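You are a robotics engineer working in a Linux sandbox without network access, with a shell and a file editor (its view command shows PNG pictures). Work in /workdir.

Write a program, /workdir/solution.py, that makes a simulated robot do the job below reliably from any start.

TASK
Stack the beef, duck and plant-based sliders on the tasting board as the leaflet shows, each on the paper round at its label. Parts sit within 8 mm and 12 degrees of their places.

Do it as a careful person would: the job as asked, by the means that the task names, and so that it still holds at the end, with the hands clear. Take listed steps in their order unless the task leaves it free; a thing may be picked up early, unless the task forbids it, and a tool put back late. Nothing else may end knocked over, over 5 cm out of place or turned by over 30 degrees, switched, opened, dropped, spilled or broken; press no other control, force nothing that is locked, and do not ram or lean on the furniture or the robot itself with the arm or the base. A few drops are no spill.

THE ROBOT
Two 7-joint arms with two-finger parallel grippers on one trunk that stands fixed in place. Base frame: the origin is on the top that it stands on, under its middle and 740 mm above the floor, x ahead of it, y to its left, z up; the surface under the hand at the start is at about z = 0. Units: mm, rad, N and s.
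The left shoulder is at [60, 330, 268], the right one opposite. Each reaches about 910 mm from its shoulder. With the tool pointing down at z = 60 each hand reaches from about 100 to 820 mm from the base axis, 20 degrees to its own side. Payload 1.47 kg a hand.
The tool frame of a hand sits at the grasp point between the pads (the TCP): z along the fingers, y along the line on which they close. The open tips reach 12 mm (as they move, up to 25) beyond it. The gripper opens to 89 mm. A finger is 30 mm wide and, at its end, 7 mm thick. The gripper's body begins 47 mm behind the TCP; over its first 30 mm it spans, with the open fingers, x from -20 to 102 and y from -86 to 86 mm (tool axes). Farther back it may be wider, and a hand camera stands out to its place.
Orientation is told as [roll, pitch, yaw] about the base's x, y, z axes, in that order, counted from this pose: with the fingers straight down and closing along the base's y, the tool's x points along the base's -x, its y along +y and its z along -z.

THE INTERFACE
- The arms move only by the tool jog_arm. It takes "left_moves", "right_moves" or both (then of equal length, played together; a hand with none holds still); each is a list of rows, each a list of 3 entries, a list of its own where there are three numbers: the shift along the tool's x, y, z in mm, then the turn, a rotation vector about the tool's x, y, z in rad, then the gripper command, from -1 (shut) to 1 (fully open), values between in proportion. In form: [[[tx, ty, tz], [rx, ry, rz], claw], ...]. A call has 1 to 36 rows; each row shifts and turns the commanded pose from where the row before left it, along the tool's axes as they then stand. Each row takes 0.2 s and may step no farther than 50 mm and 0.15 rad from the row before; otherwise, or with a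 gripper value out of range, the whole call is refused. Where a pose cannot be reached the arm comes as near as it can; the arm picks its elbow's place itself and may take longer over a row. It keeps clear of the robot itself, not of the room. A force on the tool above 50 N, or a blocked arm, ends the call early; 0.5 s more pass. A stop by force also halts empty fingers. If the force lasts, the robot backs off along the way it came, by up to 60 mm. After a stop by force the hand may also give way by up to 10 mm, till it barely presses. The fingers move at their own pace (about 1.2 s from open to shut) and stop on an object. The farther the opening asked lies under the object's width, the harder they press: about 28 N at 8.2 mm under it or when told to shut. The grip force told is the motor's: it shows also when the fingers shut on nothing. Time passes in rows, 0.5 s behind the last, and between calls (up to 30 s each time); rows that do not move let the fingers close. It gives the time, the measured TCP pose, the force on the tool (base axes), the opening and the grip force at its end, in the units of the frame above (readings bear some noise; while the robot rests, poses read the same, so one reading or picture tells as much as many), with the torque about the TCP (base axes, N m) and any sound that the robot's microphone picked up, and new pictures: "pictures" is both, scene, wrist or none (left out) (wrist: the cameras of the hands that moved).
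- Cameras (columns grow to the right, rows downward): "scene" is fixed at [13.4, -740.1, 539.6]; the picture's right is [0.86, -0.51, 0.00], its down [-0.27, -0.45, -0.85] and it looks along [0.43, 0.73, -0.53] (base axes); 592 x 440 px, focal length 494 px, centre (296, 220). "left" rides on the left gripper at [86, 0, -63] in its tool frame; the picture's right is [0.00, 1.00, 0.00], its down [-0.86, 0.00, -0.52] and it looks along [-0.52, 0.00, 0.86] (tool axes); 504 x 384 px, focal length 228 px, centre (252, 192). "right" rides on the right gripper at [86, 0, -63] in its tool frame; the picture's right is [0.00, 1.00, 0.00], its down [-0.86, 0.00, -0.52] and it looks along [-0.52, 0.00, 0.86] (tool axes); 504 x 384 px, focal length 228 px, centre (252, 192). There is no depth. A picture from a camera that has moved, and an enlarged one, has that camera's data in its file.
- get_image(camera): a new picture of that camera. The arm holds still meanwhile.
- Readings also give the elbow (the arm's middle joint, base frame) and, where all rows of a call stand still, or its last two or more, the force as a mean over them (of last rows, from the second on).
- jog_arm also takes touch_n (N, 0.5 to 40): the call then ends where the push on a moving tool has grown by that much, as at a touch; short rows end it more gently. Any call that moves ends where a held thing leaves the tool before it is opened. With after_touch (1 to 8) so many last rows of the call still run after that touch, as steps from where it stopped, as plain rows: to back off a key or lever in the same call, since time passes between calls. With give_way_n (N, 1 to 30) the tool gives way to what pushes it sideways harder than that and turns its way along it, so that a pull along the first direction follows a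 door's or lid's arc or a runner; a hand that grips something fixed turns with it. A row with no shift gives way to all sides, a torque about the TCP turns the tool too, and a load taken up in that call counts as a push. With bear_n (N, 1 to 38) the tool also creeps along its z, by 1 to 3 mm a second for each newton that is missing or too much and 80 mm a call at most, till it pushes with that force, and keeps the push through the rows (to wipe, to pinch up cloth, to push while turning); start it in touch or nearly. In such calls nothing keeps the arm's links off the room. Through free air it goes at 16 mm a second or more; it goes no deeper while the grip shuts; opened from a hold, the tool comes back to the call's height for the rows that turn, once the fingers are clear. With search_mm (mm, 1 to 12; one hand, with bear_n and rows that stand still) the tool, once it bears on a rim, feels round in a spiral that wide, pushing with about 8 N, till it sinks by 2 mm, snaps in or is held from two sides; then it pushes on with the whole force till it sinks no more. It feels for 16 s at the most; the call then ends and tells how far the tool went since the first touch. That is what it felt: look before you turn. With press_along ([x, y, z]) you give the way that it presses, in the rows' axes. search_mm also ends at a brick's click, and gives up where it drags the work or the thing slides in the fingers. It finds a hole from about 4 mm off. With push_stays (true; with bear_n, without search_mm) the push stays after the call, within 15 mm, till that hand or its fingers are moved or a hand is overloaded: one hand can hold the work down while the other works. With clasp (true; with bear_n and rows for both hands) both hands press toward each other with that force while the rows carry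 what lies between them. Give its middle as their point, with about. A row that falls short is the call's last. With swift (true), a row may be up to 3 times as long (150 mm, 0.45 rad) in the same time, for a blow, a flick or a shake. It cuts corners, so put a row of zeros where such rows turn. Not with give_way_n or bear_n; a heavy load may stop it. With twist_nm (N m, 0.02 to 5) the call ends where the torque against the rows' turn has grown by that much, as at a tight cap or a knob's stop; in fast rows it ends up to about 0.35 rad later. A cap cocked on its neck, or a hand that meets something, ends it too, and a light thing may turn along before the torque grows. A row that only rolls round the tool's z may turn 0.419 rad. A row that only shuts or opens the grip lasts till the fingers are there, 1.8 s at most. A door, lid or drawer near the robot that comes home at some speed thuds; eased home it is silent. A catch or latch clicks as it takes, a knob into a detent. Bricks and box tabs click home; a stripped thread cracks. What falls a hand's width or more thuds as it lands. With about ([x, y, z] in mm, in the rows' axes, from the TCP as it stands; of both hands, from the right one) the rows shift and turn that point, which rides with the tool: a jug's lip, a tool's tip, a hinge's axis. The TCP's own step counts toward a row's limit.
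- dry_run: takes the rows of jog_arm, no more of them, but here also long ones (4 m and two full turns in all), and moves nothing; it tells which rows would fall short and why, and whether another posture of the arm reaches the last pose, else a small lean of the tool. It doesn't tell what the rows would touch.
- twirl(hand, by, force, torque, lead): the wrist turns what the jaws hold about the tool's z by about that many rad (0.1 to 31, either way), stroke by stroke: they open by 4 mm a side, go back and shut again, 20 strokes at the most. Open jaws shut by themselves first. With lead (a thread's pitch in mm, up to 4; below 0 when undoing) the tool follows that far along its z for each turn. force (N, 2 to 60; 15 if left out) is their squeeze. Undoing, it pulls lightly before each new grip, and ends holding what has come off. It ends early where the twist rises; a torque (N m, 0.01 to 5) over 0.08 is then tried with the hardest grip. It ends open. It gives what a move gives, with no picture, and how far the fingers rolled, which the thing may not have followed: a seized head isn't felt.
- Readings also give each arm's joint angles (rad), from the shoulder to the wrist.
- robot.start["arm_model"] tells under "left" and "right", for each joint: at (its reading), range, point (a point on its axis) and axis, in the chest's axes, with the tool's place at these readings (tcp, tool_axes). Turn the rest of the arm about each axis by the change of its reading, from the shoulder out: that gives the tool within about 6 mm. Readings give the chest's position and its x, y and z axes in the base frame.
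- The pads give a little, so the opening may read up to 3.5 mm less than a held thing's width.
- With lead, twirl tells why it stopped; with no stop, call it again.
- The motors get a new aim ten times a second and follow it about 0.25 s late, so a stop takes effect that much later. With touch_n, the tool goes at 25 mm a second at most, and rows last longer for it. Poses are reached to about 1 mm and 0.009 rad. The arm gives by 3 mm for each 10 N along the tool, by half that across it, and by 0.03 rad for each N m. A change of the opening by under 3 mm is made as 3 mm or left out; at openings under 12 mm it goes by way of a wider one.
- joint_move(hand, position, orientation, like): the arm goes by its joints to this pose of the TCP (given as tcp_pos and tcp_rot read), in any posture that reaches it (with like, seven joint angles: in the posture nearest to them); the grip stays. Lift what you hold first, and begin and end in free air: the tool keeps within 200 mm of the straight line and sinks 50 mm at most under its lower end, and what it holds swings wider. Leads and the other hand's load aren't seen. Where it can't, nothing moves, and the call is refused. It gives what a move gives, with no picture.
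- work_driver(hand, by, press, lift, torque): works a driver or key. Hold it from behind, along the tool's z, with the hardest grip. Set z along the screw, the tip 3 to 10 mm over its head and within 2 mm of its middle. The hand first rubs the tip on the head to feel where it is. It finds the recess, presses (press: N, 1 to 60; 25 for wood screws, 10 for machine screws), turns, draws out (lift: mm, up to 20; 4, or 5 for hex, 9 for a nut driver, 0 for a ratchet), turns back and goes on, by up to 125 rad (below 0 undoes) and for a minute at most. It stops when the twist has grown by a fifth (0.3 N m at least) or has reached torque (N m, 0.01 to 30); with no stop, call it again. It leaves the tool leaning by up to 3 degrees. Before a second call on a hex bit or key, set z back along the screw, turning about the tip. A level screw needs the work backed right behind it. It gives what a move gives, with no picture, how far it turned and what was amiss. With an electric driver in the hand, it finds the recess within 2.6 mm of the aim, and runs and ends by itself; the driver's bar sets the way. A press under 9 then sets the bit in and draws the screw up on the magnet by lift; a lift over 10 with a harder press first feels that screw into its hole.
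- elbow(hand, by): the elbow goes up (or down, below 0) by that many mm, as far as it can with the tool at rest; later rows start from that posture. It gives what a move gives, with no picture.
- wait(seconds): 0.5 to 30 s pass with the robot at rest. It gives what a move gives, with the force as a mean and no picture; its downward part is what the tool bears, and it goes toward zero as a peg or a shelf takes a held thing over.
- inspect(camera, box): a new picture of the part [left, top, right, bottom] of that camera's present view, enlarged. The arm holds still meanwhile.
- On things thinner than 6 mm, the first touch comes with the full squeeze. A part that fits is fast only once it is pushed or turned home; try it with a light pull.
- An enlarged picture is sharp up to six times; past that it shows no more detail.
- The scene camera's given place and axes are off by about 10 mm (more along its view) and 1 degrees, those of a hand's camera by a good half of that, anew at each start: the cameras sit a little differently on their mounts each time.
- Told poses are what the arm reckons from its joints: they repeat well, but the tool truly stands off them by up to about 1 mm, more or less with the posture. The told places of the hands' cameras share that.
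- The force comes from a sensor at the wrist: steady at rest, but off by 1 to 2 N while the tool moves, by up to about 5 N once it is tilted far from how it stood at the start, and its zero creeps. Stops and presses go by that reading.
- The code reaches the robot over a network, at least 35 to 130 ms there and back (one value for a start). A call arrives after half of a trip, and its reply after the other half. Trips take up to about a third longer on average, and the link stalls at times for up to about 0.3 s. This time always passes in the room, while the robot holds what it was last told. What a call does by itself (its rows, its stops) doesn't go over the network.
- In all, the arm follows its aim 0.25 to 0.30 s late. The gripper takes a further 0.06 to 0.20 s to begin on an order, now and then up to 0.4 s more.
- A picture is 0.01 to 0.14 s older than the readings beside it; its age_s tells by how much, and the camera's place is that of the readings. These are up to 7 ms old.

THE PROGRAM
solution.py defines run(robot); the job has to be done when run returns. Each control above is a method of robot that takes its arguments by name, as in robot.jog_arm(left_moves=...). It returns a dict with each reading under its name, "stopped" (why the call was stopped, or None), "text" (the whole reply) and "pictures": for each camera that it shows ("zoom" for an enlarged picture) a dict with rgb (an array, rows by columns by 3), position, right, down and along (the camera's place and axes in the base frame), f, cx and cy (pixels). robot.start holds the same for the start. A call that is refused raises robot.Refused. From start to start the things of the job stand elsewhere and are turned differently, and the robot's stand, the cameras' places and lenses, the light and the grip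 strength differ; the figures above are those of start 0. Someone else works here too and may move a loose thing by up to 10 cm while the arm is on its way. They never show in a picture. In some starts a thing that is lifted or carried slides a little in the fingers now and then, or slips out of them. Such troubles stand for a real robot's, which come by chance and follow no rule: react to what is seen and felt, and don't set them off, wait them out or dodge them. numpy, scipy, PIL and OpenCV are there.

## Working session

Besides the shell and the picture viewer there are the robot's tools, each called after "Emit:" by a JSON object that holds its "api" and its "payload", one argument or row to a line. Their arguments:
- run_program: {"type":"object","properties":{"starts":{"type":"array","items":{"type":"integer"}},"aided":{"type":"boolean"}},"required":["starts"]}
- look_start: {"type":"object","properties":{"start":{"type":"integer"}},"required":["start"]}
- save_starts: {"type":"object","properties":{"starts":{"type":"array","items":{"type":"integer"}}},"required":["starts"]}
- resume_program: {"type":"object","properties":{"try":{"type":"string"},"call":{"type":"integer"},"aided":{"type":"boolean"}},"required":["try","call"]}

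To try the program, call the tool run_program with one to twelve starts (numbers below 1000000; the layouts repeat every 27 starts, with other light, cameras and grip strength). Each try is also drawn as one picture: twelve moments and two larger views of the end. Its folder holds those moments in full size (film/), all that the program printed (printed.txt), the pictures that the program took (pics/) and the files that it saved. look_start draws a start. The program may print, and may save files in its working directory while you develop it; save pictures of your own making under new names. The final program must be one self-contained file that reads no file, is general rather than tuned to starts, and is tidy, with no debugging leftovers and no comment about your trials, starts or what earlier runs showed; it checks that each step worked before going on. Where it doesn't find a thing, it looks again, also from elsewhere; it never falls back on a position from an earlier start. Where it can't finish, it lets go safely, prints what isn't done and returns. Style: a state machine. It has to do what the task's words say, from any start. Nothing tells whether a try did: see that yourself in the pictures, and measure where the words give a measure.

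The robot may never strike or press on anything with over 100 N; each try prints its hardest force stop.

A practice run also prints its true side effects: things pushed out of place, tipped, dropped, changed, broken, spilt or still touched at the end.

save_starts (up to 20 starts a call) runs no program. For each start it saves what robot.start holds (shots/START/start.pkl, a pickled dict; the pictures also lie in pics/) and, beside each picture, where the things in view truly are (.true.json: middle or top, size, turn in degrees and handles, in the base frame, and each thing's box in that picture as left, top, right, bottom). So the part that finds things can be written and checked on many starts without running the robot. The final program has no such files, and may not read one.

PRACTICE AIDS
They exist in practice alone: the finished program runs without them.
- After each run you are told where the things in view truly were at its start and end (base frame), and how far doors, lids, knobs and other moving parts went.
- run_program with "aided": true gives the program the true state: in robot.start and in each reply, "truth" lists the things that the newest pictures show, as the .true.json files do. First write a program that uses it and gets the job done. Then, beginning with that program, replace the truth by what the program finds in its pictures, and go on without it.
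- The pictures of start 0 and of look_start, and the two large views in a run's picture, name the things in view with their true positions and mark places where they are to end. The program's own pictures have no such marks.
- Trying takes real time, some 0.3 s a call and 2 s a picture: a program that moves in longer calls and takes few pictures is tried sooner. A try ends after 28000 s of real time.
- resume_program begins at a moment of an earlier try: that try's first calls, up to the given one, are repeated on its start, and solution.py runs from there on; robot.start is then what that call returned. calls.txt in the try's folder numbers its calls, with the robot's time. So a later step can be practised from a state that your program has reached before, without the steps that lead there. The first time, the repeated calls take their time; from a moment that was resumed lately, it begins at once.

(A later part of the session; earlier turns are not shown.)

```bash
cd /workdir/dev; cat src/1_facts.py src/2_vision.py
```

```text
"""Stack the beef, duck and plant-based sliders on the tasting board.

A state machine surveys the table with the hand cameras, calibrates them on the
board's paper rounds, and then builds the sliders layer by layer.  Each part is
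measured before the grasp, watched in the fingers and measured again on its
stack; one that has been moved or has slipped is looked for and taken anew.

Units are mm, rad and N, in the base frame unless said otherwise.
"""
from dataclasses import dataclass
from enum import Enum, auto
from itertools import combinations, permutations
from typing import NamedTuple

import cv2
import numpy as np
from scipy.ndimage import gaussian_filter1d, maximum_filter, maximum_filter1d
from scipy.optimize import least_squares
from scipy.spatial.transform import Rotation


# ---------------------------------------------------------------- the things

class Surface(NamedTuple):
    colour: tuple     # where white paper is (1, 1, 1)
    gloss: float      # how much white glare may lie on it


class Kind(NamedTuple):
    name: str
    width: float
    height: float
    squeeze: float    # opening under its width that just holds it
    stiffness: float  # grip force for each further mm
    top: Surface
    rings: tuple      # (radius, height) of the circles that bound the top's colour
    square: bool = False    # topped by a square of cheese, whose half side is that radius


HEEL = Kind("bun heel", 56, 16, 6.3, 0.8, Surface((.65, .575, .38), .04), ((27.1, 13.7),))
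CROWN = Kind("bun crown", 56, 28, 3.3, 1.6, Surface((.55, .37, .15), .14),
             ((27.5, 1.5), (28.4, 7), (27.5, 13), (24.5, 19), (17.5, 25), (8, 28)))
BEEF = Kind("cheddar beef patty", 56, 11, 1.5, 2.6, Surface((.64, .39, .045), .45),
            ((21.6, 10.8),), square=True)
DUCK = Kind("duck patty", 54, 13, 3.0, 1.7, Surface((.69, .676, .615), .25),
            ((21.9, 12.7),), square=True)
PLANT = Kind("plant-based patty", 55, 14, 3.6, 1.8, Surface((.34, .275, .17), .35),
             ((26.3, 1), (27.2, 7), (25.6, 12.5)))
TOMATO = Kind("tomato slice", 50, 10, 5.8, 0.6, Surface((.60, .145, .09), .45),
              ((24.4, 1.5), (24.5, 10)))
ONION = Kind("onion slice", 46, 9, 2.6, 1.8, Surface((.60, .53, .64), .45), ((21.4, 9),))
PICKLE = Kind("pickle slice", 40, 9, 5.0, 0.7, Surface((.45, .48, .18), .45), ((19.3, 9),))

# The leaflet: each slider's label colour and its layers from the bottom up.
SLIDERS = {
    "beef": ((.88, .58, .60), (HEEL, BEEF, BEEF, PICKLE, CROWN)),
    "duck": ((.95, .80, .53), (HEEL, DUCK, TOMATO, ONION, CROWN)),
    "plant": ((.47, .63, .48), (HEEL, TOMATO, PLANT, PICKLE, CROWN)),
}
ALL_PARTS = [kind for _, layers in SLIDERS.values() for kind in layers]
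BUNS = (HEEL, CROWN)

BOARD_SIZE, BOARD_TOP = (290, 130), 16.0
WOOD = Surface((.45, .34, .29), .14)
ROUND_RADIUS = 36.1
ROUNDS = np.array([[-95.0, 14.0], [0.0, 14.0], [95.0, 14.0]])     # in the board's axes
LABELS = np.array([[-95.0, -45.0], [0.0, -45.0], [95.0, -45.0]])
LABEL_SIZE = (66, 23)
BUN_PAN, FILLING_PAN = (280, 195), (280, 280)
PAN_FLOOR, PAN_RIM, RIM_WIDTH = 4.0, 11.0, 9.0
LEAFLET_FOOT, LEAFLET_SLOPE = 480.0, 0.33    # the leaflet leans back from about this x


# ------------------------------------------------------------------ geometry

def wrap(angle, period=2 * np.pi):
    return (angle + period / 2) % period - period / 2


def heading(angle):
    return np.stack([np.cos(angle), np.sin(angle)], axis=-1)


def distance(a, b):
    """Horizontal distance between two points."""
    return float(np.hypot(a[0] - b[0], a[1] - b[1]))


def at_height(xy, z):
    xy = np.asarray(xy, float)
    return np.concatenate([xy, np.broadcast_to(z, xy.shape[:-1])[..., None]], axis=-1)


def turned(xy, angle):
    c, s = np.cos(angle), np.sin(angle)
    return xy @ np.array([[c, s], [-s, c]])


def circle(count):
    return heading(np.arange(count) * 2 * np.pi / count)


def rectangle(size, count, reach=0.85):
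    """Points along a rectangle's sides, short of the corners, and their normals."""
    normals = np.repeat(circle(4).round(), count, axis=0)
    along = np.tile(np.linspace(-reach, reach, count), 4)[:, None] * turned(normals, np.pi / 2)
    return (normals + along) * size / 2, normals


def fingertip(opening):
    """How far the fingertips reach beyond the TCP."""
    return float(np.interp(opening, [30, 40, 50, 56, 65, 75, 89],
                           [25, 24.4, 23, 21.9, 20.2, 17.5, 12.4]))


@dataclass(eq=False)
class Slab:
    """A rectangular thing that lies flat: the board or a pan."""
    centre: np.ndarray
    yaw: float
    size: tuple

    def place(self, local):
        return self.centre + turned(local, self.yaw)

    def outside(self, xy):
        """Distance from the outline, below 0 within it."""
        over = np.abs(turned(xy - self.centre, -self.yaw)) - np.array(self.size) / 2
        return np.linalg.norm(np.maximum(over, 0), axis=-1) + np.minimum(over.max(axis=-1), 0)


WORK_AREA = Slab(np.array([270.0, 0.0]), 0.0, (480, 1600))    # between robot and leaflet


@dataclass(eq=False)
class Part:
    """A slider part; its state is its centre, its tilt about x and y, and its yaw."""
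    kind: Kind
    state: np.ndarray
    score: float = 0.0

    @classmethod
    def lying(cls, kind, xy, floor, yaw=0.0):
        return cls(kind, np.array([*xy[:2], floor + kind.height / 2, 0, 0, yaw], float))

    @property
    def centre(self):
        return self.state[:3]

    @property
    def yaw(self):
        return self.state[5]

    @property
    def tilt(self):
        return float(np.hypot(*self.state[3:5]))

    @property
    def bottom(self):
        return self.state[2] - self.kind.height / 2

    @property
    def top(self):
        return self.state[2] + self.kind.height / 2 + self.kind.width / 2 * np.sin(self.tilt)


def rotations(states):
    """Rotation matrices of an array of states."""
    tilt = Rotation.from_rotvec(at_height(states[:, 3:5], 0))
    return (tilt * Rotation.from_rotvec(states[:, 5:] * [0, 0, 1])).as_matrix()


# -------------------------------------------------------------------- vision

# The scores from which a fit counts as the thing itself.
SEEN, SEEN_IN_OUTLINE, BOARD_SEEN = 0.45, 0.58, 0.23


class Camera:
    """What is learnt of a hand camera: its mounting error and its white."""

    def __init__(self):
        self.mount = np.zeros(6)
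        self.white = np.full(3, 150.0)


class View:
    """A picture from a hand camera, with the fingers blanked out."""

    def __init__(self, picture, camera, tcp, tool, opening):
        self.picture, self.camera = picture, camera
        self.hand = tcp, tool, opening
        self.develop()

    def aim(self, mount):
        told = np.array([self.picture[axis] for axis in ("right", "down", "along")]).T
        self.position = np.array(self.picture["position"]) + told @ mount[:3]
        self.axes = told @ Rotation.from_rotvec(mount[3:]).as_matrix()
        self.middle = np.array([self.picture["cx"], self.picture["cy"]]) - 0.5

    def develop(self):
        """Apply the camera's present calibration."""
        self.aim(self.camera.mount)
        smooth = cv2.GaussianBlur(self.picture["rgb"].astype(np.float32), (0, 0), 0.8)
        self.image = (smooth / self.camera.white).astype(np.float32)
        tcp, tool, opening = self.hand
        hidden = np.zeros(smooth.shape[:2], np.uint8)
        for side in (1, -1):
            for piece in (((-.7, 0), (8, 0), (-.7, 45), (20, 45)),
                          ((-.7, 30), (20, 30), (-.7, 70), (55, 70))):
                corners = np.array([[x, side * (opening / 2 + out), fingertip(opening) - up]
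                                    for x in (-15.5, 15.5) for out, up in piece])
                pixels = self.project(tcp + corners @ tool.T).round().astype(np.int32)
                cv2.fillConvexPoly(hidden, cv2.convexHull(pixels), 1)
        self.image[hidden > 0] = np.nan

    def project(self, points):
        local = (points - self.position) @ self.axes
        return local[..., :2] / np.maximum(local[..., 2:], 1.0) * self.picture["f"] + self.middle

    def ground(self, pixels, z):
        """Where the rays through these pixels meet the height z."""
        rays = at_height(pixels - self.middle, self.picture["f"]) @ self.axes.T
        return self.position[:2] + rays[..., :2] * (z - self.position[2]) / rays[..., 2:]

    def colours(self, points):
        """The colours at an array of points, NaN where they are not in view."""
        pixels = np.clip(self.project(points), -9, 9999).astype(np.float32)
        pixels = pixels.reshape(-1, points.shape[-2], 2)
        return cv2.remap(self.image, pixels, None, cv2.INTER_LINEAR,
                         borderValue=(np.nan,) * 3).reshape(points.shape)


def likeness(colours, surface):
    """From 0 to 1: how well colours fit a surface's own, in any shade or glare."""
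    own = np.array(surface.colour, np.float32)
    colours = colours + 0.03
    length = np.linalg.norm(colours, axis=-1)
    tolerance = 0.022 + 0.04 * np.ptp(own) / own.max() + 0.008 / length
    best = np.zeros_like(length)
    for share in (0, .03, .1, .25, .55, 1):
        glare = share * surface.gloss
        lit = (own ** 2.2 + glare * own.max() ** 2.2) ** (1 / 2.2) + 0.03
        cosine = colours @ (lit / np.linalg.norm(lit)) / length
        best = np.maximum(best, np.exp((cosine - 1) / tolerance ** 2) / (1 + glare))
    return best * np.clip(3.2 - length / np.linalg.norm(own), 0, 1)


def outline(kind, sight):
    """Points and normals of the edge of a part's colour, seen along a line of sight."""
    if kind.square:
        points, normals = rectangle(2 * kind.rings[0][0], 10, reach=0.72)
        heights = kind.rings[0][1]
    else:
        normals = circle(40)
        radii, heights = np.array(kind.rings, float).T
        shear = normals @ sight[:2] / max(-sight[2], 1.0)
        outermost = np.argmax(radii + shear[:, None] * heights, axis=1)
        points, heights = normals * radii[outermost, None], heights[outermost]
    return at_height(points, heights - kind.height / 2), at_height(normals, 0)


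def edge_scores(view, edge, surface, states, gap):
    """For each state and point of an edge: is there a step, with that surface inside?"""
    frames = rotations(states).transpose(0, 2, 1)
    points, normals = states[:, None, :3] + edge[0] @ frames, edge[1] @ frames
    gap = np.hypot(gap, 1.2 * np.linalg.norm(states[0, :3] - view.position) / view.picture["f"])
    inner, outer = view.colours(points - gap * normals), view.colours(points + gap * normals)
    step = np.linalg.norm(np.log((inner + 0.03) / (outer + 0.03)), axis=-1)
    scores = step / (step + 0.3)
    if surface:
        scores *= likeness((inner + view.colours(points - (gap + 2) * normals)) / 2, surface)
    return scores


def fit(views, edges, surface, guess, spread, least_seen=0.45):
    """The state near a guess whose edges, one for each view, fit best, and its score.

    Draws states at random and narrows down on the best of them, time after time.
    """
    random = np.random.default_rng(0)
    guess, spread = np.array(guess, float), np.array(spread, float)

    def score(states, gap):
        scores = np.hstack([edge_scores(view, edge, surface, states, gap)
                            for view, edge in zip(views, edges)])
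        seen = np.maximum(np.isfinite(scores).sum(axis=1), least_seen * len(edges[0][0]))
        return np.nansum(scores, axis=1) / seen

    free = np.count_nonzero(spread)
    mean, cloud = guess, np.diag(spread ** 2)
    for gap in np.geomspace(np.clip(spread[:2].max() * 0.7, 1.5, 5), 0.9, 4 + 2 * free):
        states = random.multivariate_normal(mean, cloud, 50 * free)
        stray = (((states - guess) / np.maximum(spread, 1e-3)) ** 2).sum(axis=1)
        best = states[np.argsort(0.002 * stray - score(states, gap))[:7 * free]]
        mean, cloud = best.mean(axis=0), 0.85 * np.cov(best.T) + 0.3 * cloud
    return mean, float(score(mean[None], 1.3)[0])


def outline_in(view, part):
    return outline(part.kind, (part.centre - view.position) @ rotations(part.state[None])[0])


def face_score(views, part):
    """From 0 to 1: how well the colours on a part's top fit its kind."""
    kind = part.kind
    radius, height = max(kind.rings, key=lambda ring: ring[0] + ring[1] / 2)
    face = np.vstack([at_height(share * radius * circle(12), height - kind.height / 2)
                      for share in (.25, .5, .75)]) @ rotations(part.state[None])[0].T + part.centre
    like = np.hstack([likeness(view.colours(face), kind.top) for view in views])
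    return np.nansum(like) / max(np.isfinite(like).sum(), len(face) / 2)


def fit_part(views, guess, shift=5.0, rise=0.0, tilt=0.0):
    """Measure a part, given how far its place, height and tilt may be from a guess.

    Of three views or more, those are left out in which glare hides the part.
    """
    kind = guess.kind
    if len(views) > 2:
        shown = [face_score([view], guess) for view in views]
        views = [view for view, score in zip(views, shown) if score >= np.median(shown) / 2]
    spread = [shift, shift, rise, tilt, tilt, 0.2 * kind.square]
    edges = [outline_in(view, guess) for view in views]
    fits = [fit(views, edges, kind.top, guess.state + [0, 0, 0, 0, 0, turn], spread)
            for turn in ((0, -0.52, 0.52) if kind.square else (0,))]
    state, edge_score = max(fits, key=lambda result: result[1])
    return Part(kind, state, float(np.sqrt(edge_score * face_score(views, Part(kind, state)))))


def outline_shows(view, part):
    """Whether a part's outline is where it is expected, even if glare hides its colour."""
    state, score = fit([view], [outline_in(view, part)], None, part.state, [1.5, 1.5, 0, 0, 0, 0])
    return score > SEEN_IN_OUTLINE and distance(state, part.centre) < 2.8


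def plan_view(view, z, step):
    """A grid of points on a level around the camera, and the colours there."""
    reach = 1.4 * (view.position[2] - z) + 60
    xs = np.arange(max(view.position[0] - reach, -60), min(view.position[0] + reach, 580), step)
    ys = np.arange(view.position[1] - reach, view.position[1] + reach, step)
    grid = np.stack(np.meshgrid(xs, ys, indexing="ij"), axis=-1)
    return grid, view.colours(at_height(grid, z))


def ring_mean(values, inner, outer):
    """The mean over a ring around each cell, NaN where little of it is in view."""
    span = np.arange(-int(outer), int(outer) + 1)
    radius = np.hypot(*np.meshgrid(span, span))
    kernel = ((radius >= inner) & (radius <= outer)).astype(np.float32)
    seen = cv2.filter2D(np.isfinite(values).astype(np.float32), -1, kernel)
    total = cv2.filter2D(np.nan_to_num(values).astype(np.float32), -1, kernel)
    return total / np.where(seen > 0.65 * kernel.sum(), seen, np.nan)


def peaks(grid, values, least, apart):
    """The grid points at which values have a peak, the highest first."""
    values = np.nan_to_num(values)
    found = (values > least) & (values == maximum_filter(values, apart))
    return grid[found][np.argsort(-values[found])]


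def spot(view, kind, floor):
    """Places at which a view shows a patch of a part's colour and size."""
    step, radius = 3.0, max(kind.rings)[0]
    grid, colours = plan_view(view, floor + min(kind.height, 16), step)
    like = likeness(colours, kind.top)
    patch = (ring_mean(like, 0, 0.85 * radius / step)
             - ring_mean(like, (radius + 7) / step, (radius + 15) / step))
    return [xy for xy in peaks(grid, patch, 0.3, 11) if WORK_AREA.outside(xy) < 0]


def gather(points, apart):
    """The middles of the clusters that points form."""
    groups = []
    for point in points:
        group = next((group for group in groups if distance(group[0], point) < apart), None)
        if group is None:
            groups.append([point])
        else:
            group.append(point)
    return [np.mean(group, axis=0) for group in groups]


def best_views(views, point, count):
    """The views that show the surroundings of a point whole, the nearest first."""
    around = point + at_height(25 * circle(12), 0)
    whole = [view for view in views if np.isfinite(view.colours(around)).mean() > 0.8]
    return sorted(whole, key=lambda view: np.linalg.norm(view.position - point))[:count]


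def find_parts(views, kinds):
    """Those of the listed parts that the views show lying in the pans."""
    fits = []
    for kind in dict.fromkeys(kinds):
        for xy in gather([xy for view in views for xy in spot(view, kind, PAN_FLOOR)], 20):
            near = best_views(views, at_height(xy, PAN_RIM), 3)
            if near:
                fits.append(fit_part(near, Part.lying(kind, xy, PAN_FLOOR), shift=4))
    parts, wanted = [], list(kinds)
    for part in sorted(fits, key=lambda part: -part.score):
        if part.score > SEEN and part.kind in wanted \
                and all(distance(part.centre, other.centre) > 35 for other in parts):
            parts.append(part)
            wanted.remove(part.kind)
    return parts


def spot_rounds(view):
    """Places at which a view shows a pale disc on wood."""
    step = 3.0
    grid, colours = plan_view(view, BOARD_TOP, step)
    logs = np.log(colours + 0.03)
    lightness, greenness = logs.mean(axis=-1) / 0.8, (logs[..., 1] - logs[..., 0]) / 0.2
    contrasts = [ring_mean(values, 0, 28 / step) - ring_mean(values, 41 / step, 49 / step)
                 for values in (lightness, greenness)]
    return list(peaks(grid, np.where(np.minimum(*contrasts) > 0.5, sum(contrasts), 0), 1.2, 15))


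def find_board(views):
    """The board, from three paper rounds in a row; which way round it lies is left open."""
    best, board = 25.0, None
    for trio in combinations(gather([xy for view in views for xy in spot_rounds(view)], 30), 3):
        first, last = max(combinations(trio, 2), key=lambda pair: distance(*pair))
        middle = sum(trio) - first - last
        misfit = abs(distance(first, last) - np.ptp(ROUNDS[:, 0])) / 2 \
            + distance(middle, (first + last) / 2)
        if misfit < best:
            yaw = np.arctan2(*(last - first)[::-1])
            best, board = misfit, Slab(sum(trio) / 3 - turned(ROUNDS[1], yaw), yaw, BOARD_SIZE)
    return board


def round_edge(view, centre):
    """The pixels at which a paper round ends."""
    radii = np.arange(22, 50, 0.25)
    points = at_height(centre + circle(48)[:, None] * radii[:, None], BOARD_TOP)
    fall = -gaussian_filter1d(view.colours(points).mean(axis=-1), 3, axis=1, order=1)
    whole = np.isfinite(fall).all(axis=1)
    points, fall = points[whole], fall[whole]
    steepest = fall.argmax(axis=1)
    clear = (fall.max(axis=1) > 0.01) & (steepest > 2) & (steepest < len(radii) - 3)
    return view.project(points[np.arange(len(points)), steepest][clear])


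def calibrate(views, board):
    """Fit the board's place and the cameras' mounts to the edges of the rounds.

    Returns the median misfit and the number of rounds that each camera saw.
    """
    cameras = list(dict.fromkeys(view.camera for view in views))
    usual = np.tile([6, 6, 6, .008, .008, .008], len(cameras))

    def assume(values):
        board.centre, board.yaw = values[:2], values[2]
        for camera, mount in zip(cameras, values[3:].reshape(-1, 6)):
            camera.mount = mount
        for view in views:
            view.aim(view.camera.mount)

    def misfits(values):
        assume(values)
        centres = board.place(ROUNDS)
        return np.concatenate(
            [np.linalg.norm(view.ground(pixels, BOARD_TOP) - centres[i], axis=1) - ROUND_RADIUS
             for view, i, pixels in edges] + [values[3:] / usual])

    values = np.concatenate([board.centre, [board.yaw]] + [camera.mount for camera in cameras])
    for softness in (3.0, 1.0, 0.5):
        edges = [(view, i, round_edge(view, centre)) for view in views
                 for i, centre in enumerate(board.place(ROUNDS))]
        edges = [edge for edge in edges if len(edge[2]) >= 16]
        values = least_squares(misfits, values, loss="cauchy", f_scale=softness,
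                               x_scale=np.r_[1, 1, .01, usual / 6]).x
        misfit = float(np.median(np.abs(misfits(values))))
    counts = []
    for camera in cameras:
        whites = [np.nanmedian(view.colours(at_height(board.place(ROUNDS[i]) + 25 * circle(24),
                                                      BOARD_TOP)), axis=0)
                  for view, i, _ in edges if view.camera is camera]
        counts.append(len(whites))
        if whites:
            camera.white = camera.white * np.percentile(whites, 70, axis=0)
    for view in views:
        view.develop()
    return misfit, counts


def read_labels(views, board):
    """Turn the board the right way round; returns the slider that each round is for."""
    flipped = Slab(board.place(2 * ROUNDS[1]), board.yaw + np.pi, BOARD_SIZE)
    patch = np.stack(np.meshgrid(np.linspace(-28, 28, 15), np.linspace(-9, 9, 7)), axis=-1)
    readings = []
    for slab in (board, flipped):
        tints = []
        for label in LABELS:
            points = at_height(slab.place(label + patch.reshape(-1, 2)), BOARD_TOP)
            colours = np.vstack([view.colours(points) for view in views])
            tints.append(np.diff(np.log(np.nanmean(colours, axis=0))))
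        for names in permutations(SLIDERS):
            wanted = np.diff(np.log([SLIDERS[name][0] for name in names]))
            readings.append((np.linalg.norm(tints - wanted, axis=1).mean(), names, slab))
    misfit, names, slab = min(readings, key=lambda reading: np.nan_to_num(reading[0], nan=9))
    board.centre, board.yaw = slab.centre, slab.yaw
    return names if misfit < 0.2 else None


def fit_board(views, board, shift):
    """Measure the board by where its wood ends, stacked or not."""
    points, normals = rectangle(np.array(BOARD_SIZE), 12, reach=0.92)
    label_points, label_normals = rectangle(np.array(LABEL_SIZE), 4, reach=0.7)
    points = np.vstack([points] + [label + label_points for label in LABELS]
                       + [centre + ROUND_RADIUS * circle(16) for centre in ROUNDS])
    normals = np.vstack([normals] + [-label_normals] * 3 + [-circle(16)] * 3)
    edge = at_height(points, 0), at_height(normals, 0)
    guess = [*board.centre, BOARD_TOP, 0, 0, board.yaw]
    state, score = fit(views, [edge] * len(views), WOOD, guess,
                       [shift, shift, 0, 0, 0, shift / 150], least_seen=0.25)
    return Slab(state[:2], state[5], BOARD_SIZE), score


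def refind_board(views, board):
    """Measure a board that may have been pushed aside."""
    steps = np.arange(-100, 101, 25)
    guesses = [Slab(board.centre + [x, y], board.yaw, BOARD_SIZE)
               for x in steps for y in steps if np.hypot(x, y) < 115]
    best, _ = max((fit_board(views, guess, 10) for guess in guesses), key=lambda result: result[1])
    return fit_board(views, best, 3)


def fit_pan(views, parts, size):
    """Measure the pan that these parts lie in."""
    centre, sides, degrees = cv2.minAreaRect(np.float32([part.centre[:2] for part in parts]))
    yaw = np.radians(degrees + 90 * (sides[1] > sides[0]))
    edge = [at_height(values, 0) for values in rectangle(np.array(size) - 3, 10)]
    state, _ = fit(views, [edge] * len(views), None, [*centre, PAN_RIM - 2, 0, 0, yaw],
                   [8, 8, 0, 0, 0, 0.06])
    return Slab(state[:2], state[5], size)
```

```bash
cd /workdir/dev; cat src/3_table.py src/4_arm.py
```

```text
# ---------------------------------------------------------- what is on the table

DRIFT = 100.0    # how far someone may have moved a loose part since it was seen


@dataclass(eq=False)
class Stack:
    """One slider on its paper round."""
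    name: str
    board: Slab
    index: int
    built: int = 0
    given_up: bool = False

    @property
    def layers(self):
        return SLIDERS[self.name][1]

    @property
    def in_work(self):
        return self.built < len(self.layers) and not self.given_up

    @property
    def centre(self):
        return self.board.place(ROUNDS[self.index])

    @property
    def top(self):
        return BOARD_TOP + sum(kind.height for kind in self.layers[:self.built])

    def part(self, layer):
        """A layer as it should lie."""
        floor = BOARD_TOP + sum(kind.height for kind in self.layers[:layer])
        return Part.lying(self.layers[layer], self.centre, floor, self.board.yaw)

    def holds(self, part, layer, within):
        """Whether a measured part lies where that layer belongs."""
        ideal = self.part(layer)
        askew = abs(wrap(part.yaw - ideal.yaw, np.pi / 2)) * part.kind.square
        return (part.score > SEEN and distance(part.centre, ideal.centre) < within
                and abs(part.bottom - ideal.bottom) < 4 and max(askew, part.tilt) < 0.13)


class Table:
    """The board, the pans, the loose parts and the stacks, as last seen."""

    def __init__(self):
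        self.board = None
        self.pans, self.loose, self.stacks = [], [], []

    def placed(self):
        return [stack.part(layer) for stack in self.stacks for layer in range(stack.built)]

    def heights(self, xy, margin=0.0, without=None, drift=0.0):
        """The height of the tallest thing within a margin of each point.

        Loose parts count as far as they may have drifted from where they were seen.
        """
        things = [(self.board.outside(xy), BOARD_TOP)] if self.board else []
        for pan in self.pans:
            outside = pan.outside(xy)
            things += [(outside, PAN_FLOOR), (np.maximum(outside, -outside - RIM_WIDTH), PAN_RIM)]
        for parts, extra in ((self.loose, drift), (self.placed(), 0)):
            things += [(np.linalg.norm(xy - part.centre[:2], axis=-1) - part.kind.width / 2 - extra,
                        part.top) for part in parts if part is not without]
        heights = np.zeros(np.shape(xy)[:-1])
        for outside, top in things:
            heights = np.maximum(heights, np.where(outside < margin, top, 0))
        return heights

    def lowest(self, poses, hand, margin, without=None, drift=0.0):
        """For each pose, the height of the TCP at which the hand would touch something."""
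        offsets = hand @ tool_axes(poses).transpose(0, 2, 1)
        below = self.heights(poses[:, None, :2] + offsets[..., :2], margin, without, drift)
        return (below - offsets[..., 2]).max(axis=1)

    def knows(self, views, part, without=None):
        """Whether what was taken for a part is rather one that is on record already."""
        tops = [stack.part(stack.built - 1) for stack in self.stacks if stack.built]
        return any(fit_part(views, other, shift=3).score > part.score - 0.08
                   for other in self.loose + tops
                   if other is not without and distance(part.centre, other.centre) < 25)

    def follow(self, view, part):
        """Measure a loose part anew, also where it has been pushed aside; False if unseen."""
        found = fit_part([view], part, shift=4)
        if found.score < SEEN + 0.1:
            guesses = [Part.lying(part.kind, xy, self.heights(xy, without=part))
                       for xy in spot(view, part.kind, part.bottom)]
            others = [fit_part([view], guess) for guess in guesses
                      if distance(guess.centre, part.centre) < DRIFT + 30
                      and guess.bottom < PAN_RIM - 1]
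            found = max([found] + [other for other in others if other.score > SEEN
                                   and not self.knows([view], other, part)],
                        key=lambda other: other.score)
        if found.score < SEEN:
            return outline_shows(view, part)
        part.state, part.score = found.state, found.score
        return True

    def measure(self, views, guess, shift):
        """Measure a part that may lie at any height and tilt."""
        free = fit_part(views, guess, shift, rise=shift, tilt=0.3)
        free = fit_part(views, free, shift=2, rise=2, tilt=0.1)
        levels = self.heights(free.centre[:2] + np.vstack(
            [share * free.kind.width * circle(16) for share in (0.2, 0.42)]))
        gap, even = free.bottom - levels.max(), np.ptp(levels) < 1
        if gap < 2.5 and (gap > -6 if even else gap > -3 and free.tilt < 0.12):
            return fit_part(views, Part.lying(free.kind, free.centre, levels.max(), free.yaw), 3)
        return free

    def strays(self, views, kind):
        """Parts of a kind that the views show and that are not on record, the best first."""
        found = []
        for floor in {PAN_FLOOR, BOARD_TOP + 4} | {stack.top for stack in self.stacks}:
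            for xy in gather([xy for view in views for xy in spot(view, kind, floor)], 20):
                near = best_views(views, at_height(xy, floor + kind.height), 3)
                if near and self.heights(xy, kind.width / 2) > floor - 10:
                    part = self.measure(near, Part.lying(kind, xy, floor), shift=7)
                    if part.score > SEEN - 0.1 and not self.knows(near, part):
                        found.append(part)
        return sorted(found, key=lambda part: -part.score)


# ------------------------------------------------------------------ the arms

FULL_OPENING = 89.0
WRIST_LENGTH = 247.0          # from the TCP up the tool's axis to the wrist
WRIST_REACH = (210.0, 698.0)  # of the wrist from the arm's own column
WRIST_TURN = 2.35             # of the hand, either way, from facing that column
COLUMN_RADIUS = 75.0
TIP_CLEARANCE = 1.9           # of the fingertips over what a gripped part lies on


class Pose(NamedTuple):
    """A place of the TCP.  The fingers lean toward the yaw; the camera is on the other side."""
    x: float
    y: float
    z: float
    yaw: float
    lean: float = 0.0


def tool_axes(poses):
    poses = np.asarray(poses, float)
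    angles = np.stack([0 * poses[..., 4], -poses[..., 4], poses[..., 3]], axis=-1)
    return Rotation.from_euler("xyz", angles).as_matrix() * [-1, 1, -1]


def hand_points(opening):
    """Points on the underside of the hand, in the tool's axes."""
    fingers = [(x, side * (opening / 2 + out), fingertip(opening) - up)
               for side in (1, -1) for x in np.linspace(-15, 15, 5)
               for out, up in ((0, 0), (7, 0), (11, 15), (16, 30), (22, 45), (40, 58))]
    body = [(x, y, -47) for x in (-20, 20) for y in np.linspace(-86, 86, 7)]
    camera = [(x, y, -47) for x in (50, 76, 102) for y in (-45, 0, 45)]
    return np.array(fingers + body + camera)


def poses_around(xy, level, yaw, lean, opening, slope=0.0):
    """Poses with the pads on either side of a point and the fingertips down to a plane.

    The plane has that level at the point, and rises toward the yaw by the angle slope.
    """
    yaw, lean, slope = np.broadcast_arrays(yaw, lean, slope)
    own = lean - slope
    ahead = np.clip(40 * own, -6, 6) - fingertip(opening) * np.sin(own)
    up = fingertip(opening) * np.cos(own) + 15 * np.abs(np.sin(own))
    cos, sin = np.cos(slope), np.sin(slope)
    ahead, up = ahead * cos - up * sin, ahead * sin + up * cos
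    position = at_height(xy[:2] + heading(yaw) * ahead[..., None], level + up)
    return np.concatenate([position, yaw[..., None], lean[..., None]], axis=-1)


def past_leaflet(poses, hand):
    """How far the hand may reach into the leaflet at each pose."""
    points = poses[:, None, :3] + hand @ tool_axes(poses).transpose(0, 2, 1)
    return (points[..., 0] - LEAFLET_FOOT - LEAFLET_SLOPE * points[..., 2]).max(axis=1)


class Arm:
    def __init__(self, robot, side):
        self.robot, self.side = robot, side
        self.sign = 1 if side == "left" else -1
        self.column = np.array(robot.start["arm_model"][side]["point"][0][:2])
        self.camera = Camera()
        self.reply = robot.start
        self.opening = FULL_OPENING
        self.parked = False

    def read(self, name):
        return self.reply[f"{self.side}_{name}"]

    @property
    def position(self):
        return np.array(self.read("tcp_pos"))

    @property
    def axes(self):
        return Rotation.from_euler("xyz", self.read("tcp_rot")).as_matrix() * [-1, 1, -1]

    @property
    def pose(self):
        """The measured pose, its yaw counted as the wrist is wound."""
        _, pitch, yaw = self.read("tcp_rot")
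        wound = self.bearing(self.position) + np.pi + self.sign * self.read("joint angles")[6]
        return Pose(*self.position, wound + wrap(yaw - wound), -pitch)

    def bearing(self, xy):
        return np.arctan2(xy[..., 1] - self.column[1], xy[..., 0] - self.column[0])

    def unwound(self, xy, yaw):
        """The same yaw, counted so that the wrist can turn to it at that place."""
        middle = self.bearing(xy) + np.pi
        return middle + wrap(yaw - middle)

    def wrists(self, poses):
        """Where the wrist is at each pose, from the arm's column."""
        return poses[:, :2] - WRIST_LENGTH * tool_axes(poses)[:, :2, 2] - self.column

    def within_reach(self, poses):
        """The nearest poses that are neither too close to the column nor too far from it."""
        wrists = self.wrists(poses)
        radii = np.linalg.norm(wrists, axis=1, keepdims=True)
        shifts = wrists * (np.clip(radii, *WRIST_REACH) / radii - 1)
        return np.c_[poses[:, :2] + shifts, poses[:, 2:]]

    def rows(self, path, step, turn):
        """Rows that lead from the measured pose through a path."""
        rows, last, frame = [], np.array(self.pose), self.axes
        claw = 2 * self.opening / FULL_OPENING - 1
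        for goal in np.array(path, float):
            change = goal - last
            length, angle = np.linalg.norm(change[:3]), np.linalg.norm(change[3:])
            count = int(max(length / step, angle / turn)) + 1
            for i in range(1, count + 1):
                after = tool_axes(last + change * i / count)
                rows.append([(change[:3] @ frame / count).tolist(),
                             Rotation.from_matrix(frame.T @ after).as_rotvec().tolist(), claw])
                frame = after
            last = goal
        return rows

    def jog(self, rows, **options):
        self.reply = self.robot.jog_arm(**{f"{self.side}_moves": rows}, **options)

    def move(self, path, step=45.0, **options):
        """Follow a path; True if the hand has got to its end."""
        self.parked = False
        rows = self.rows(path, step, 0.135)
        for first in range(0, len(rows), 36):
            self.jog(rows[first:first + 36], **options)
            if self.reply["stopped"]:
                return False
        if 1.9 < self.off(path[-1]) < 8 and not options:
            self.jog(self.rows(path[-1:], step, 0.135))
        return self.off(path[-1]) < 3

    def off(self, pose):
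        return float(np.linalg.norm(np.subtract(self.pose, pose) * [1, 1, 1, 40, 40]))

    def rise_to(self, z, step=20.0):
        return self.move([self.pose._replace(z=z)], step)

    def reaches(self, path):
        """Whether the arm could follow a path from where it is."""
        length = np.cumsum(np.linalg.norm(np.diff(path, axis=0) * [1, 1, 2, 120, 120], axis=1))
        marks = np.unique(np.searchsorted(length, np.linspace(0, length[-1], 26))) + 1
        try:
            rows = self.rows(path[np.minimum(marks, len(path) - 1)], 400, 1.2)
            return "short" not in self.robot.dry_run(**{f"{self.side}_moves": rows})["text"]
        except self.robot.Refused:
            return False

    @property
    def twisted(self):
        joints = self.read("joint angles")
        return max(abs(joints[2]), abs(joints[4])) > 0.5

    def straighten(self):
        """Bring the elbow back over the line to the hand, the hand staying in free air."""
        pose, joints = self.pose, self.read("joint angles")
        bearing = self.bearing(self.position)
        like = [-self.sign * bearing, joints[1], 0, joints[3], 0, joints[5],
                self.sign * wrap(pose.yaw - bearing - np.pi)]
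        try:
            self.reply = self.robot.joint_move(hand=self.side, position=self.read("tcp_pos"),
                                               orientation=self.read("tcp_rot"),
                                               like=[float(angle) for angle in like])
        except self.robot.Refused:
            self.reply = self.robot.elbow(hand=self.side, by=100)

    def open_to(self, opening):
        """Set the fingers; as they overshoot in small steps, those go by way of a wider opening."""
        if opening == self.opening:
            return
        detour = [max(opening, self.opening) + 5.5] if abs(opening - self.opening) < 4.5 else []
        for self.opening in detour + [opening]:
            self.jog([[[0, 0, 0], [0, 0, 0], 2 * self.opening / FULL_OPENING - 1]])
            for _ in range(4):
                if abs(self.read("grip_width") - self.opening) > 3:
                    self.pause()

    def pause(self):
        self.reply = self.robot.wait(seconds=0.5)

    def grip_force(self):
        """The mean grip force, once the fingers have come to rest."""
        readings = []
        for _ in range(10):
            self.pause()
            readings = readings[-2:] + [(self.read("grip_width"), self.read("finger_force"))]
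            if len(readings) == 3 and (np.ptp(readings, axis=0) < (0.7, 1.6)).all():
                break
        return float(np.mean(readings, axis=0)[1])

    def look(self):
        picture = self.robot.get_image(camera=self.side)["pictures"][self.side]
        return View(picture, self.camera, self.position, self.axes, self.read("grip_width"))


# ------------------------------------------------------------------ planning

class Plan(NamedTuple):
    """How the hand is turned to take a part and to set it down."""
    opening: float
    pick_yaw: float
    pick_lean: float
    put_yaw: float
    put_lean: float


def route(table, arm, start, goal, hand, clearance, stride, via=(), without=None):
    """A path that rises from a pose, keeps clear of all things and sinks to another."""
    start, goal = np.array(start), np.array(goal)
    corners = np.array([start[:2], *via, goal[:2]])
    along = np.r_[0, np.cumsum(np.linalg.norm(np.diff(corners, axis=0), axis=1) + 1e-6)]
    count = int(max(along[-1] / stride, np.linalg.norm((goal - start)[3:]) / 0.12)) + 2
    shares = np.linspace(0, 1, count)
    path = start + shares[:, None] * (goal - start)
    path[:, :2] = np.transpose([np.interp(shares * along[-1], along, axis) for axis in corners.T])

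    def clear_heights():
        need = table.lowest(path, hand, stride, without, DRIFT) + clearance
        apart = np.abs(np.arange(count)[:, None] - np.arange(count))
        return (maximum_filter1d(need, 3) - 0.7 * stride * apart).max(axis=1)

    line = path[:, 2].copy() if clearance > 20 else min(start[2], goal[2])
    path[:, 2] = np.maximum(line, clear_heights())
    past = past_leaflet(path, hand)
    path[:, 0] -= np.maximum(past - max(past[0], past[-1], 0), 0)
    path[1:-1] = arm.within_reach(path)[1:-1]
    path[:, 2] = np.maximum(line, clear_heights())
    return np.vstack([path, goal])


def carry_route(table, arm, start, goal, hand, stack, without=None):
    """The low way to a stack: straight, or else alongside the other stacks."""
    ways = [()]
    for side in (85, -85):
        beside = list(table.board.place(ROUNDS + [0, side]))
        ways += [(beside[stack.index],)] + [(point, beside[stack.index]) for point in beside]

    def effort(path):
        strides = np.linalg.norm(np.diff(path[:, :2], axis=0), axis=1)
        return strides @ (1 + np.maximum(path[1:, 2] - BOARD_TOP - 40, 0) / 6)

    return min((route(table, arm, start, goal, hand, 13, 16, via, without) for via in ways),
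               key=effort)


def awkwardness(table, arm, poses, opening, part):
    """How bad each pose is for holding a part; infinite where it won't do."""
    hand = hand_points(opening)
    turn = wrap(poses[:, 3] - arm.bearing(poses) - np.pi)
    points = poses[:, None, :2] + (hand @ tool_axes(poses).transpose(0, 2, 1))[..., :2]
    to_columns = np.hypot(points[..., 0] - arm.column[0],
                          np.abs(points[..., 1]) - abs(arm.column[1])).min(axis=1)
    blocked, close, near = (np.maximum(table.lowest(poses, hand, margin, part) - poses[:, 2], 0)
                            for margin in (1, 3.5, 7))
    cost = (0.1 * turn ** 2 + 25 * poses[:, 4] ** 2 + 2 * blocked
            + 0.4 * np.minimum(close, 8) + 0.1 * np.minimum(near, 8)
            + (np.maximum(past_leaflet(poses, hand) + 10, 0) / 20) ** 2
            + (np.maximum(COLUMN_RADIUS + 50 - to_columns, 0) / 25) ** 2)
    possible = ((np.abs(turn) < WRIST_TURN) & (to_columns > COLUMN_RADIUS)
                & (np.linalg.norm(arm.within_reach(poses) - poses, axis=1) < 0.1)
                & (blocked < part.kind.height + 6))
    return np.where(possible, cost, np.inf)


def plans(table, arm, part, stack, shunned):
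    """Distinct ways to bring a part to a stack, the best first."""
    kind, lean_step, yaw_step = part.kind, np.radians(4), np.radians(6)
    leans, yaws = np.arange(-7, 8) * lean_step, np.arange(60) * yaw_step

    def costs(xy, floor, opening, slope=0.0):
        poses = poses_around(xy, floor + TIP_CLEARANCE, yaws, leans[:, None], opening, slope)
        return awkwardness(table, arm, poses.reshape(-1, 5), opening, part).reshape(len(leans), -1)

    # The fingers close along a tilted part's level axis, and the lean then takes the tilt out.
    slopes = np.cross([*part.state[3:5], 0], at_height(heading(yaws), 0))[:, 2]
    bias = 60 * (heading(yaws) @ part.state[3:5]) ** 2
    bias += 2 * kind.square * wrap(yaws - part.yaw, np.pi / 2) ** 2
    for yaw in shunned:
        bias += 12 * np.exp(-(wrap(yaws - yaw, np.pi) / 0.45) ** 2)
    put_leans = np.clip(np.arange(len(leans))[:, None] - np.round(slopes / lean_step).astype(int),
                        0, len(leans) - 1)
    pick_yaws, put_yaws = arm.unwound(part.centre, yaws), arm.unwound(stack.centre, yaws)
    turns = put_yaws - pick_yaws[:, None]
    askew = wrap(turns + part.yaw - table.board.yaw, np.pi / 2) * kind.square
    carrying = 0.05 * turns ** 2 + np.where(np.abs(askew) > 0.51 * yaw_step, np.inf, 0)
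    putting = costs(stack.centre, stack.top, kind.width + 10)[put_leans] + carrying
    openings = (kind.width + 12, kind.width + 7)
    picking = [costs(part.centre, part.bottom, opening, slopes) + bias + extra
               for opening, extra in zip(openings, (0, 1))]
    total = np.array(picking)[..., None] + putting
    while np.isfinite(total.min()):
        gap, lean, pick, put = np.unravel_index(total.argmin(), total.shape)
        yield Plan(openings[gap], pick_yaws[pick], leans[lean],
                   put_yaws[put] - askew[pick, put], leans[put_leans[lean, pick]])
        alike = np.hypot((pick_yaws - pick_yaws[pick])[:, None], put_yaws - put_yaws[put]) < 0.7
        total[:, max(lean - 1, 0):lean + 2, alike] = np.inf
        total[:, :, alike] += 0.5
```

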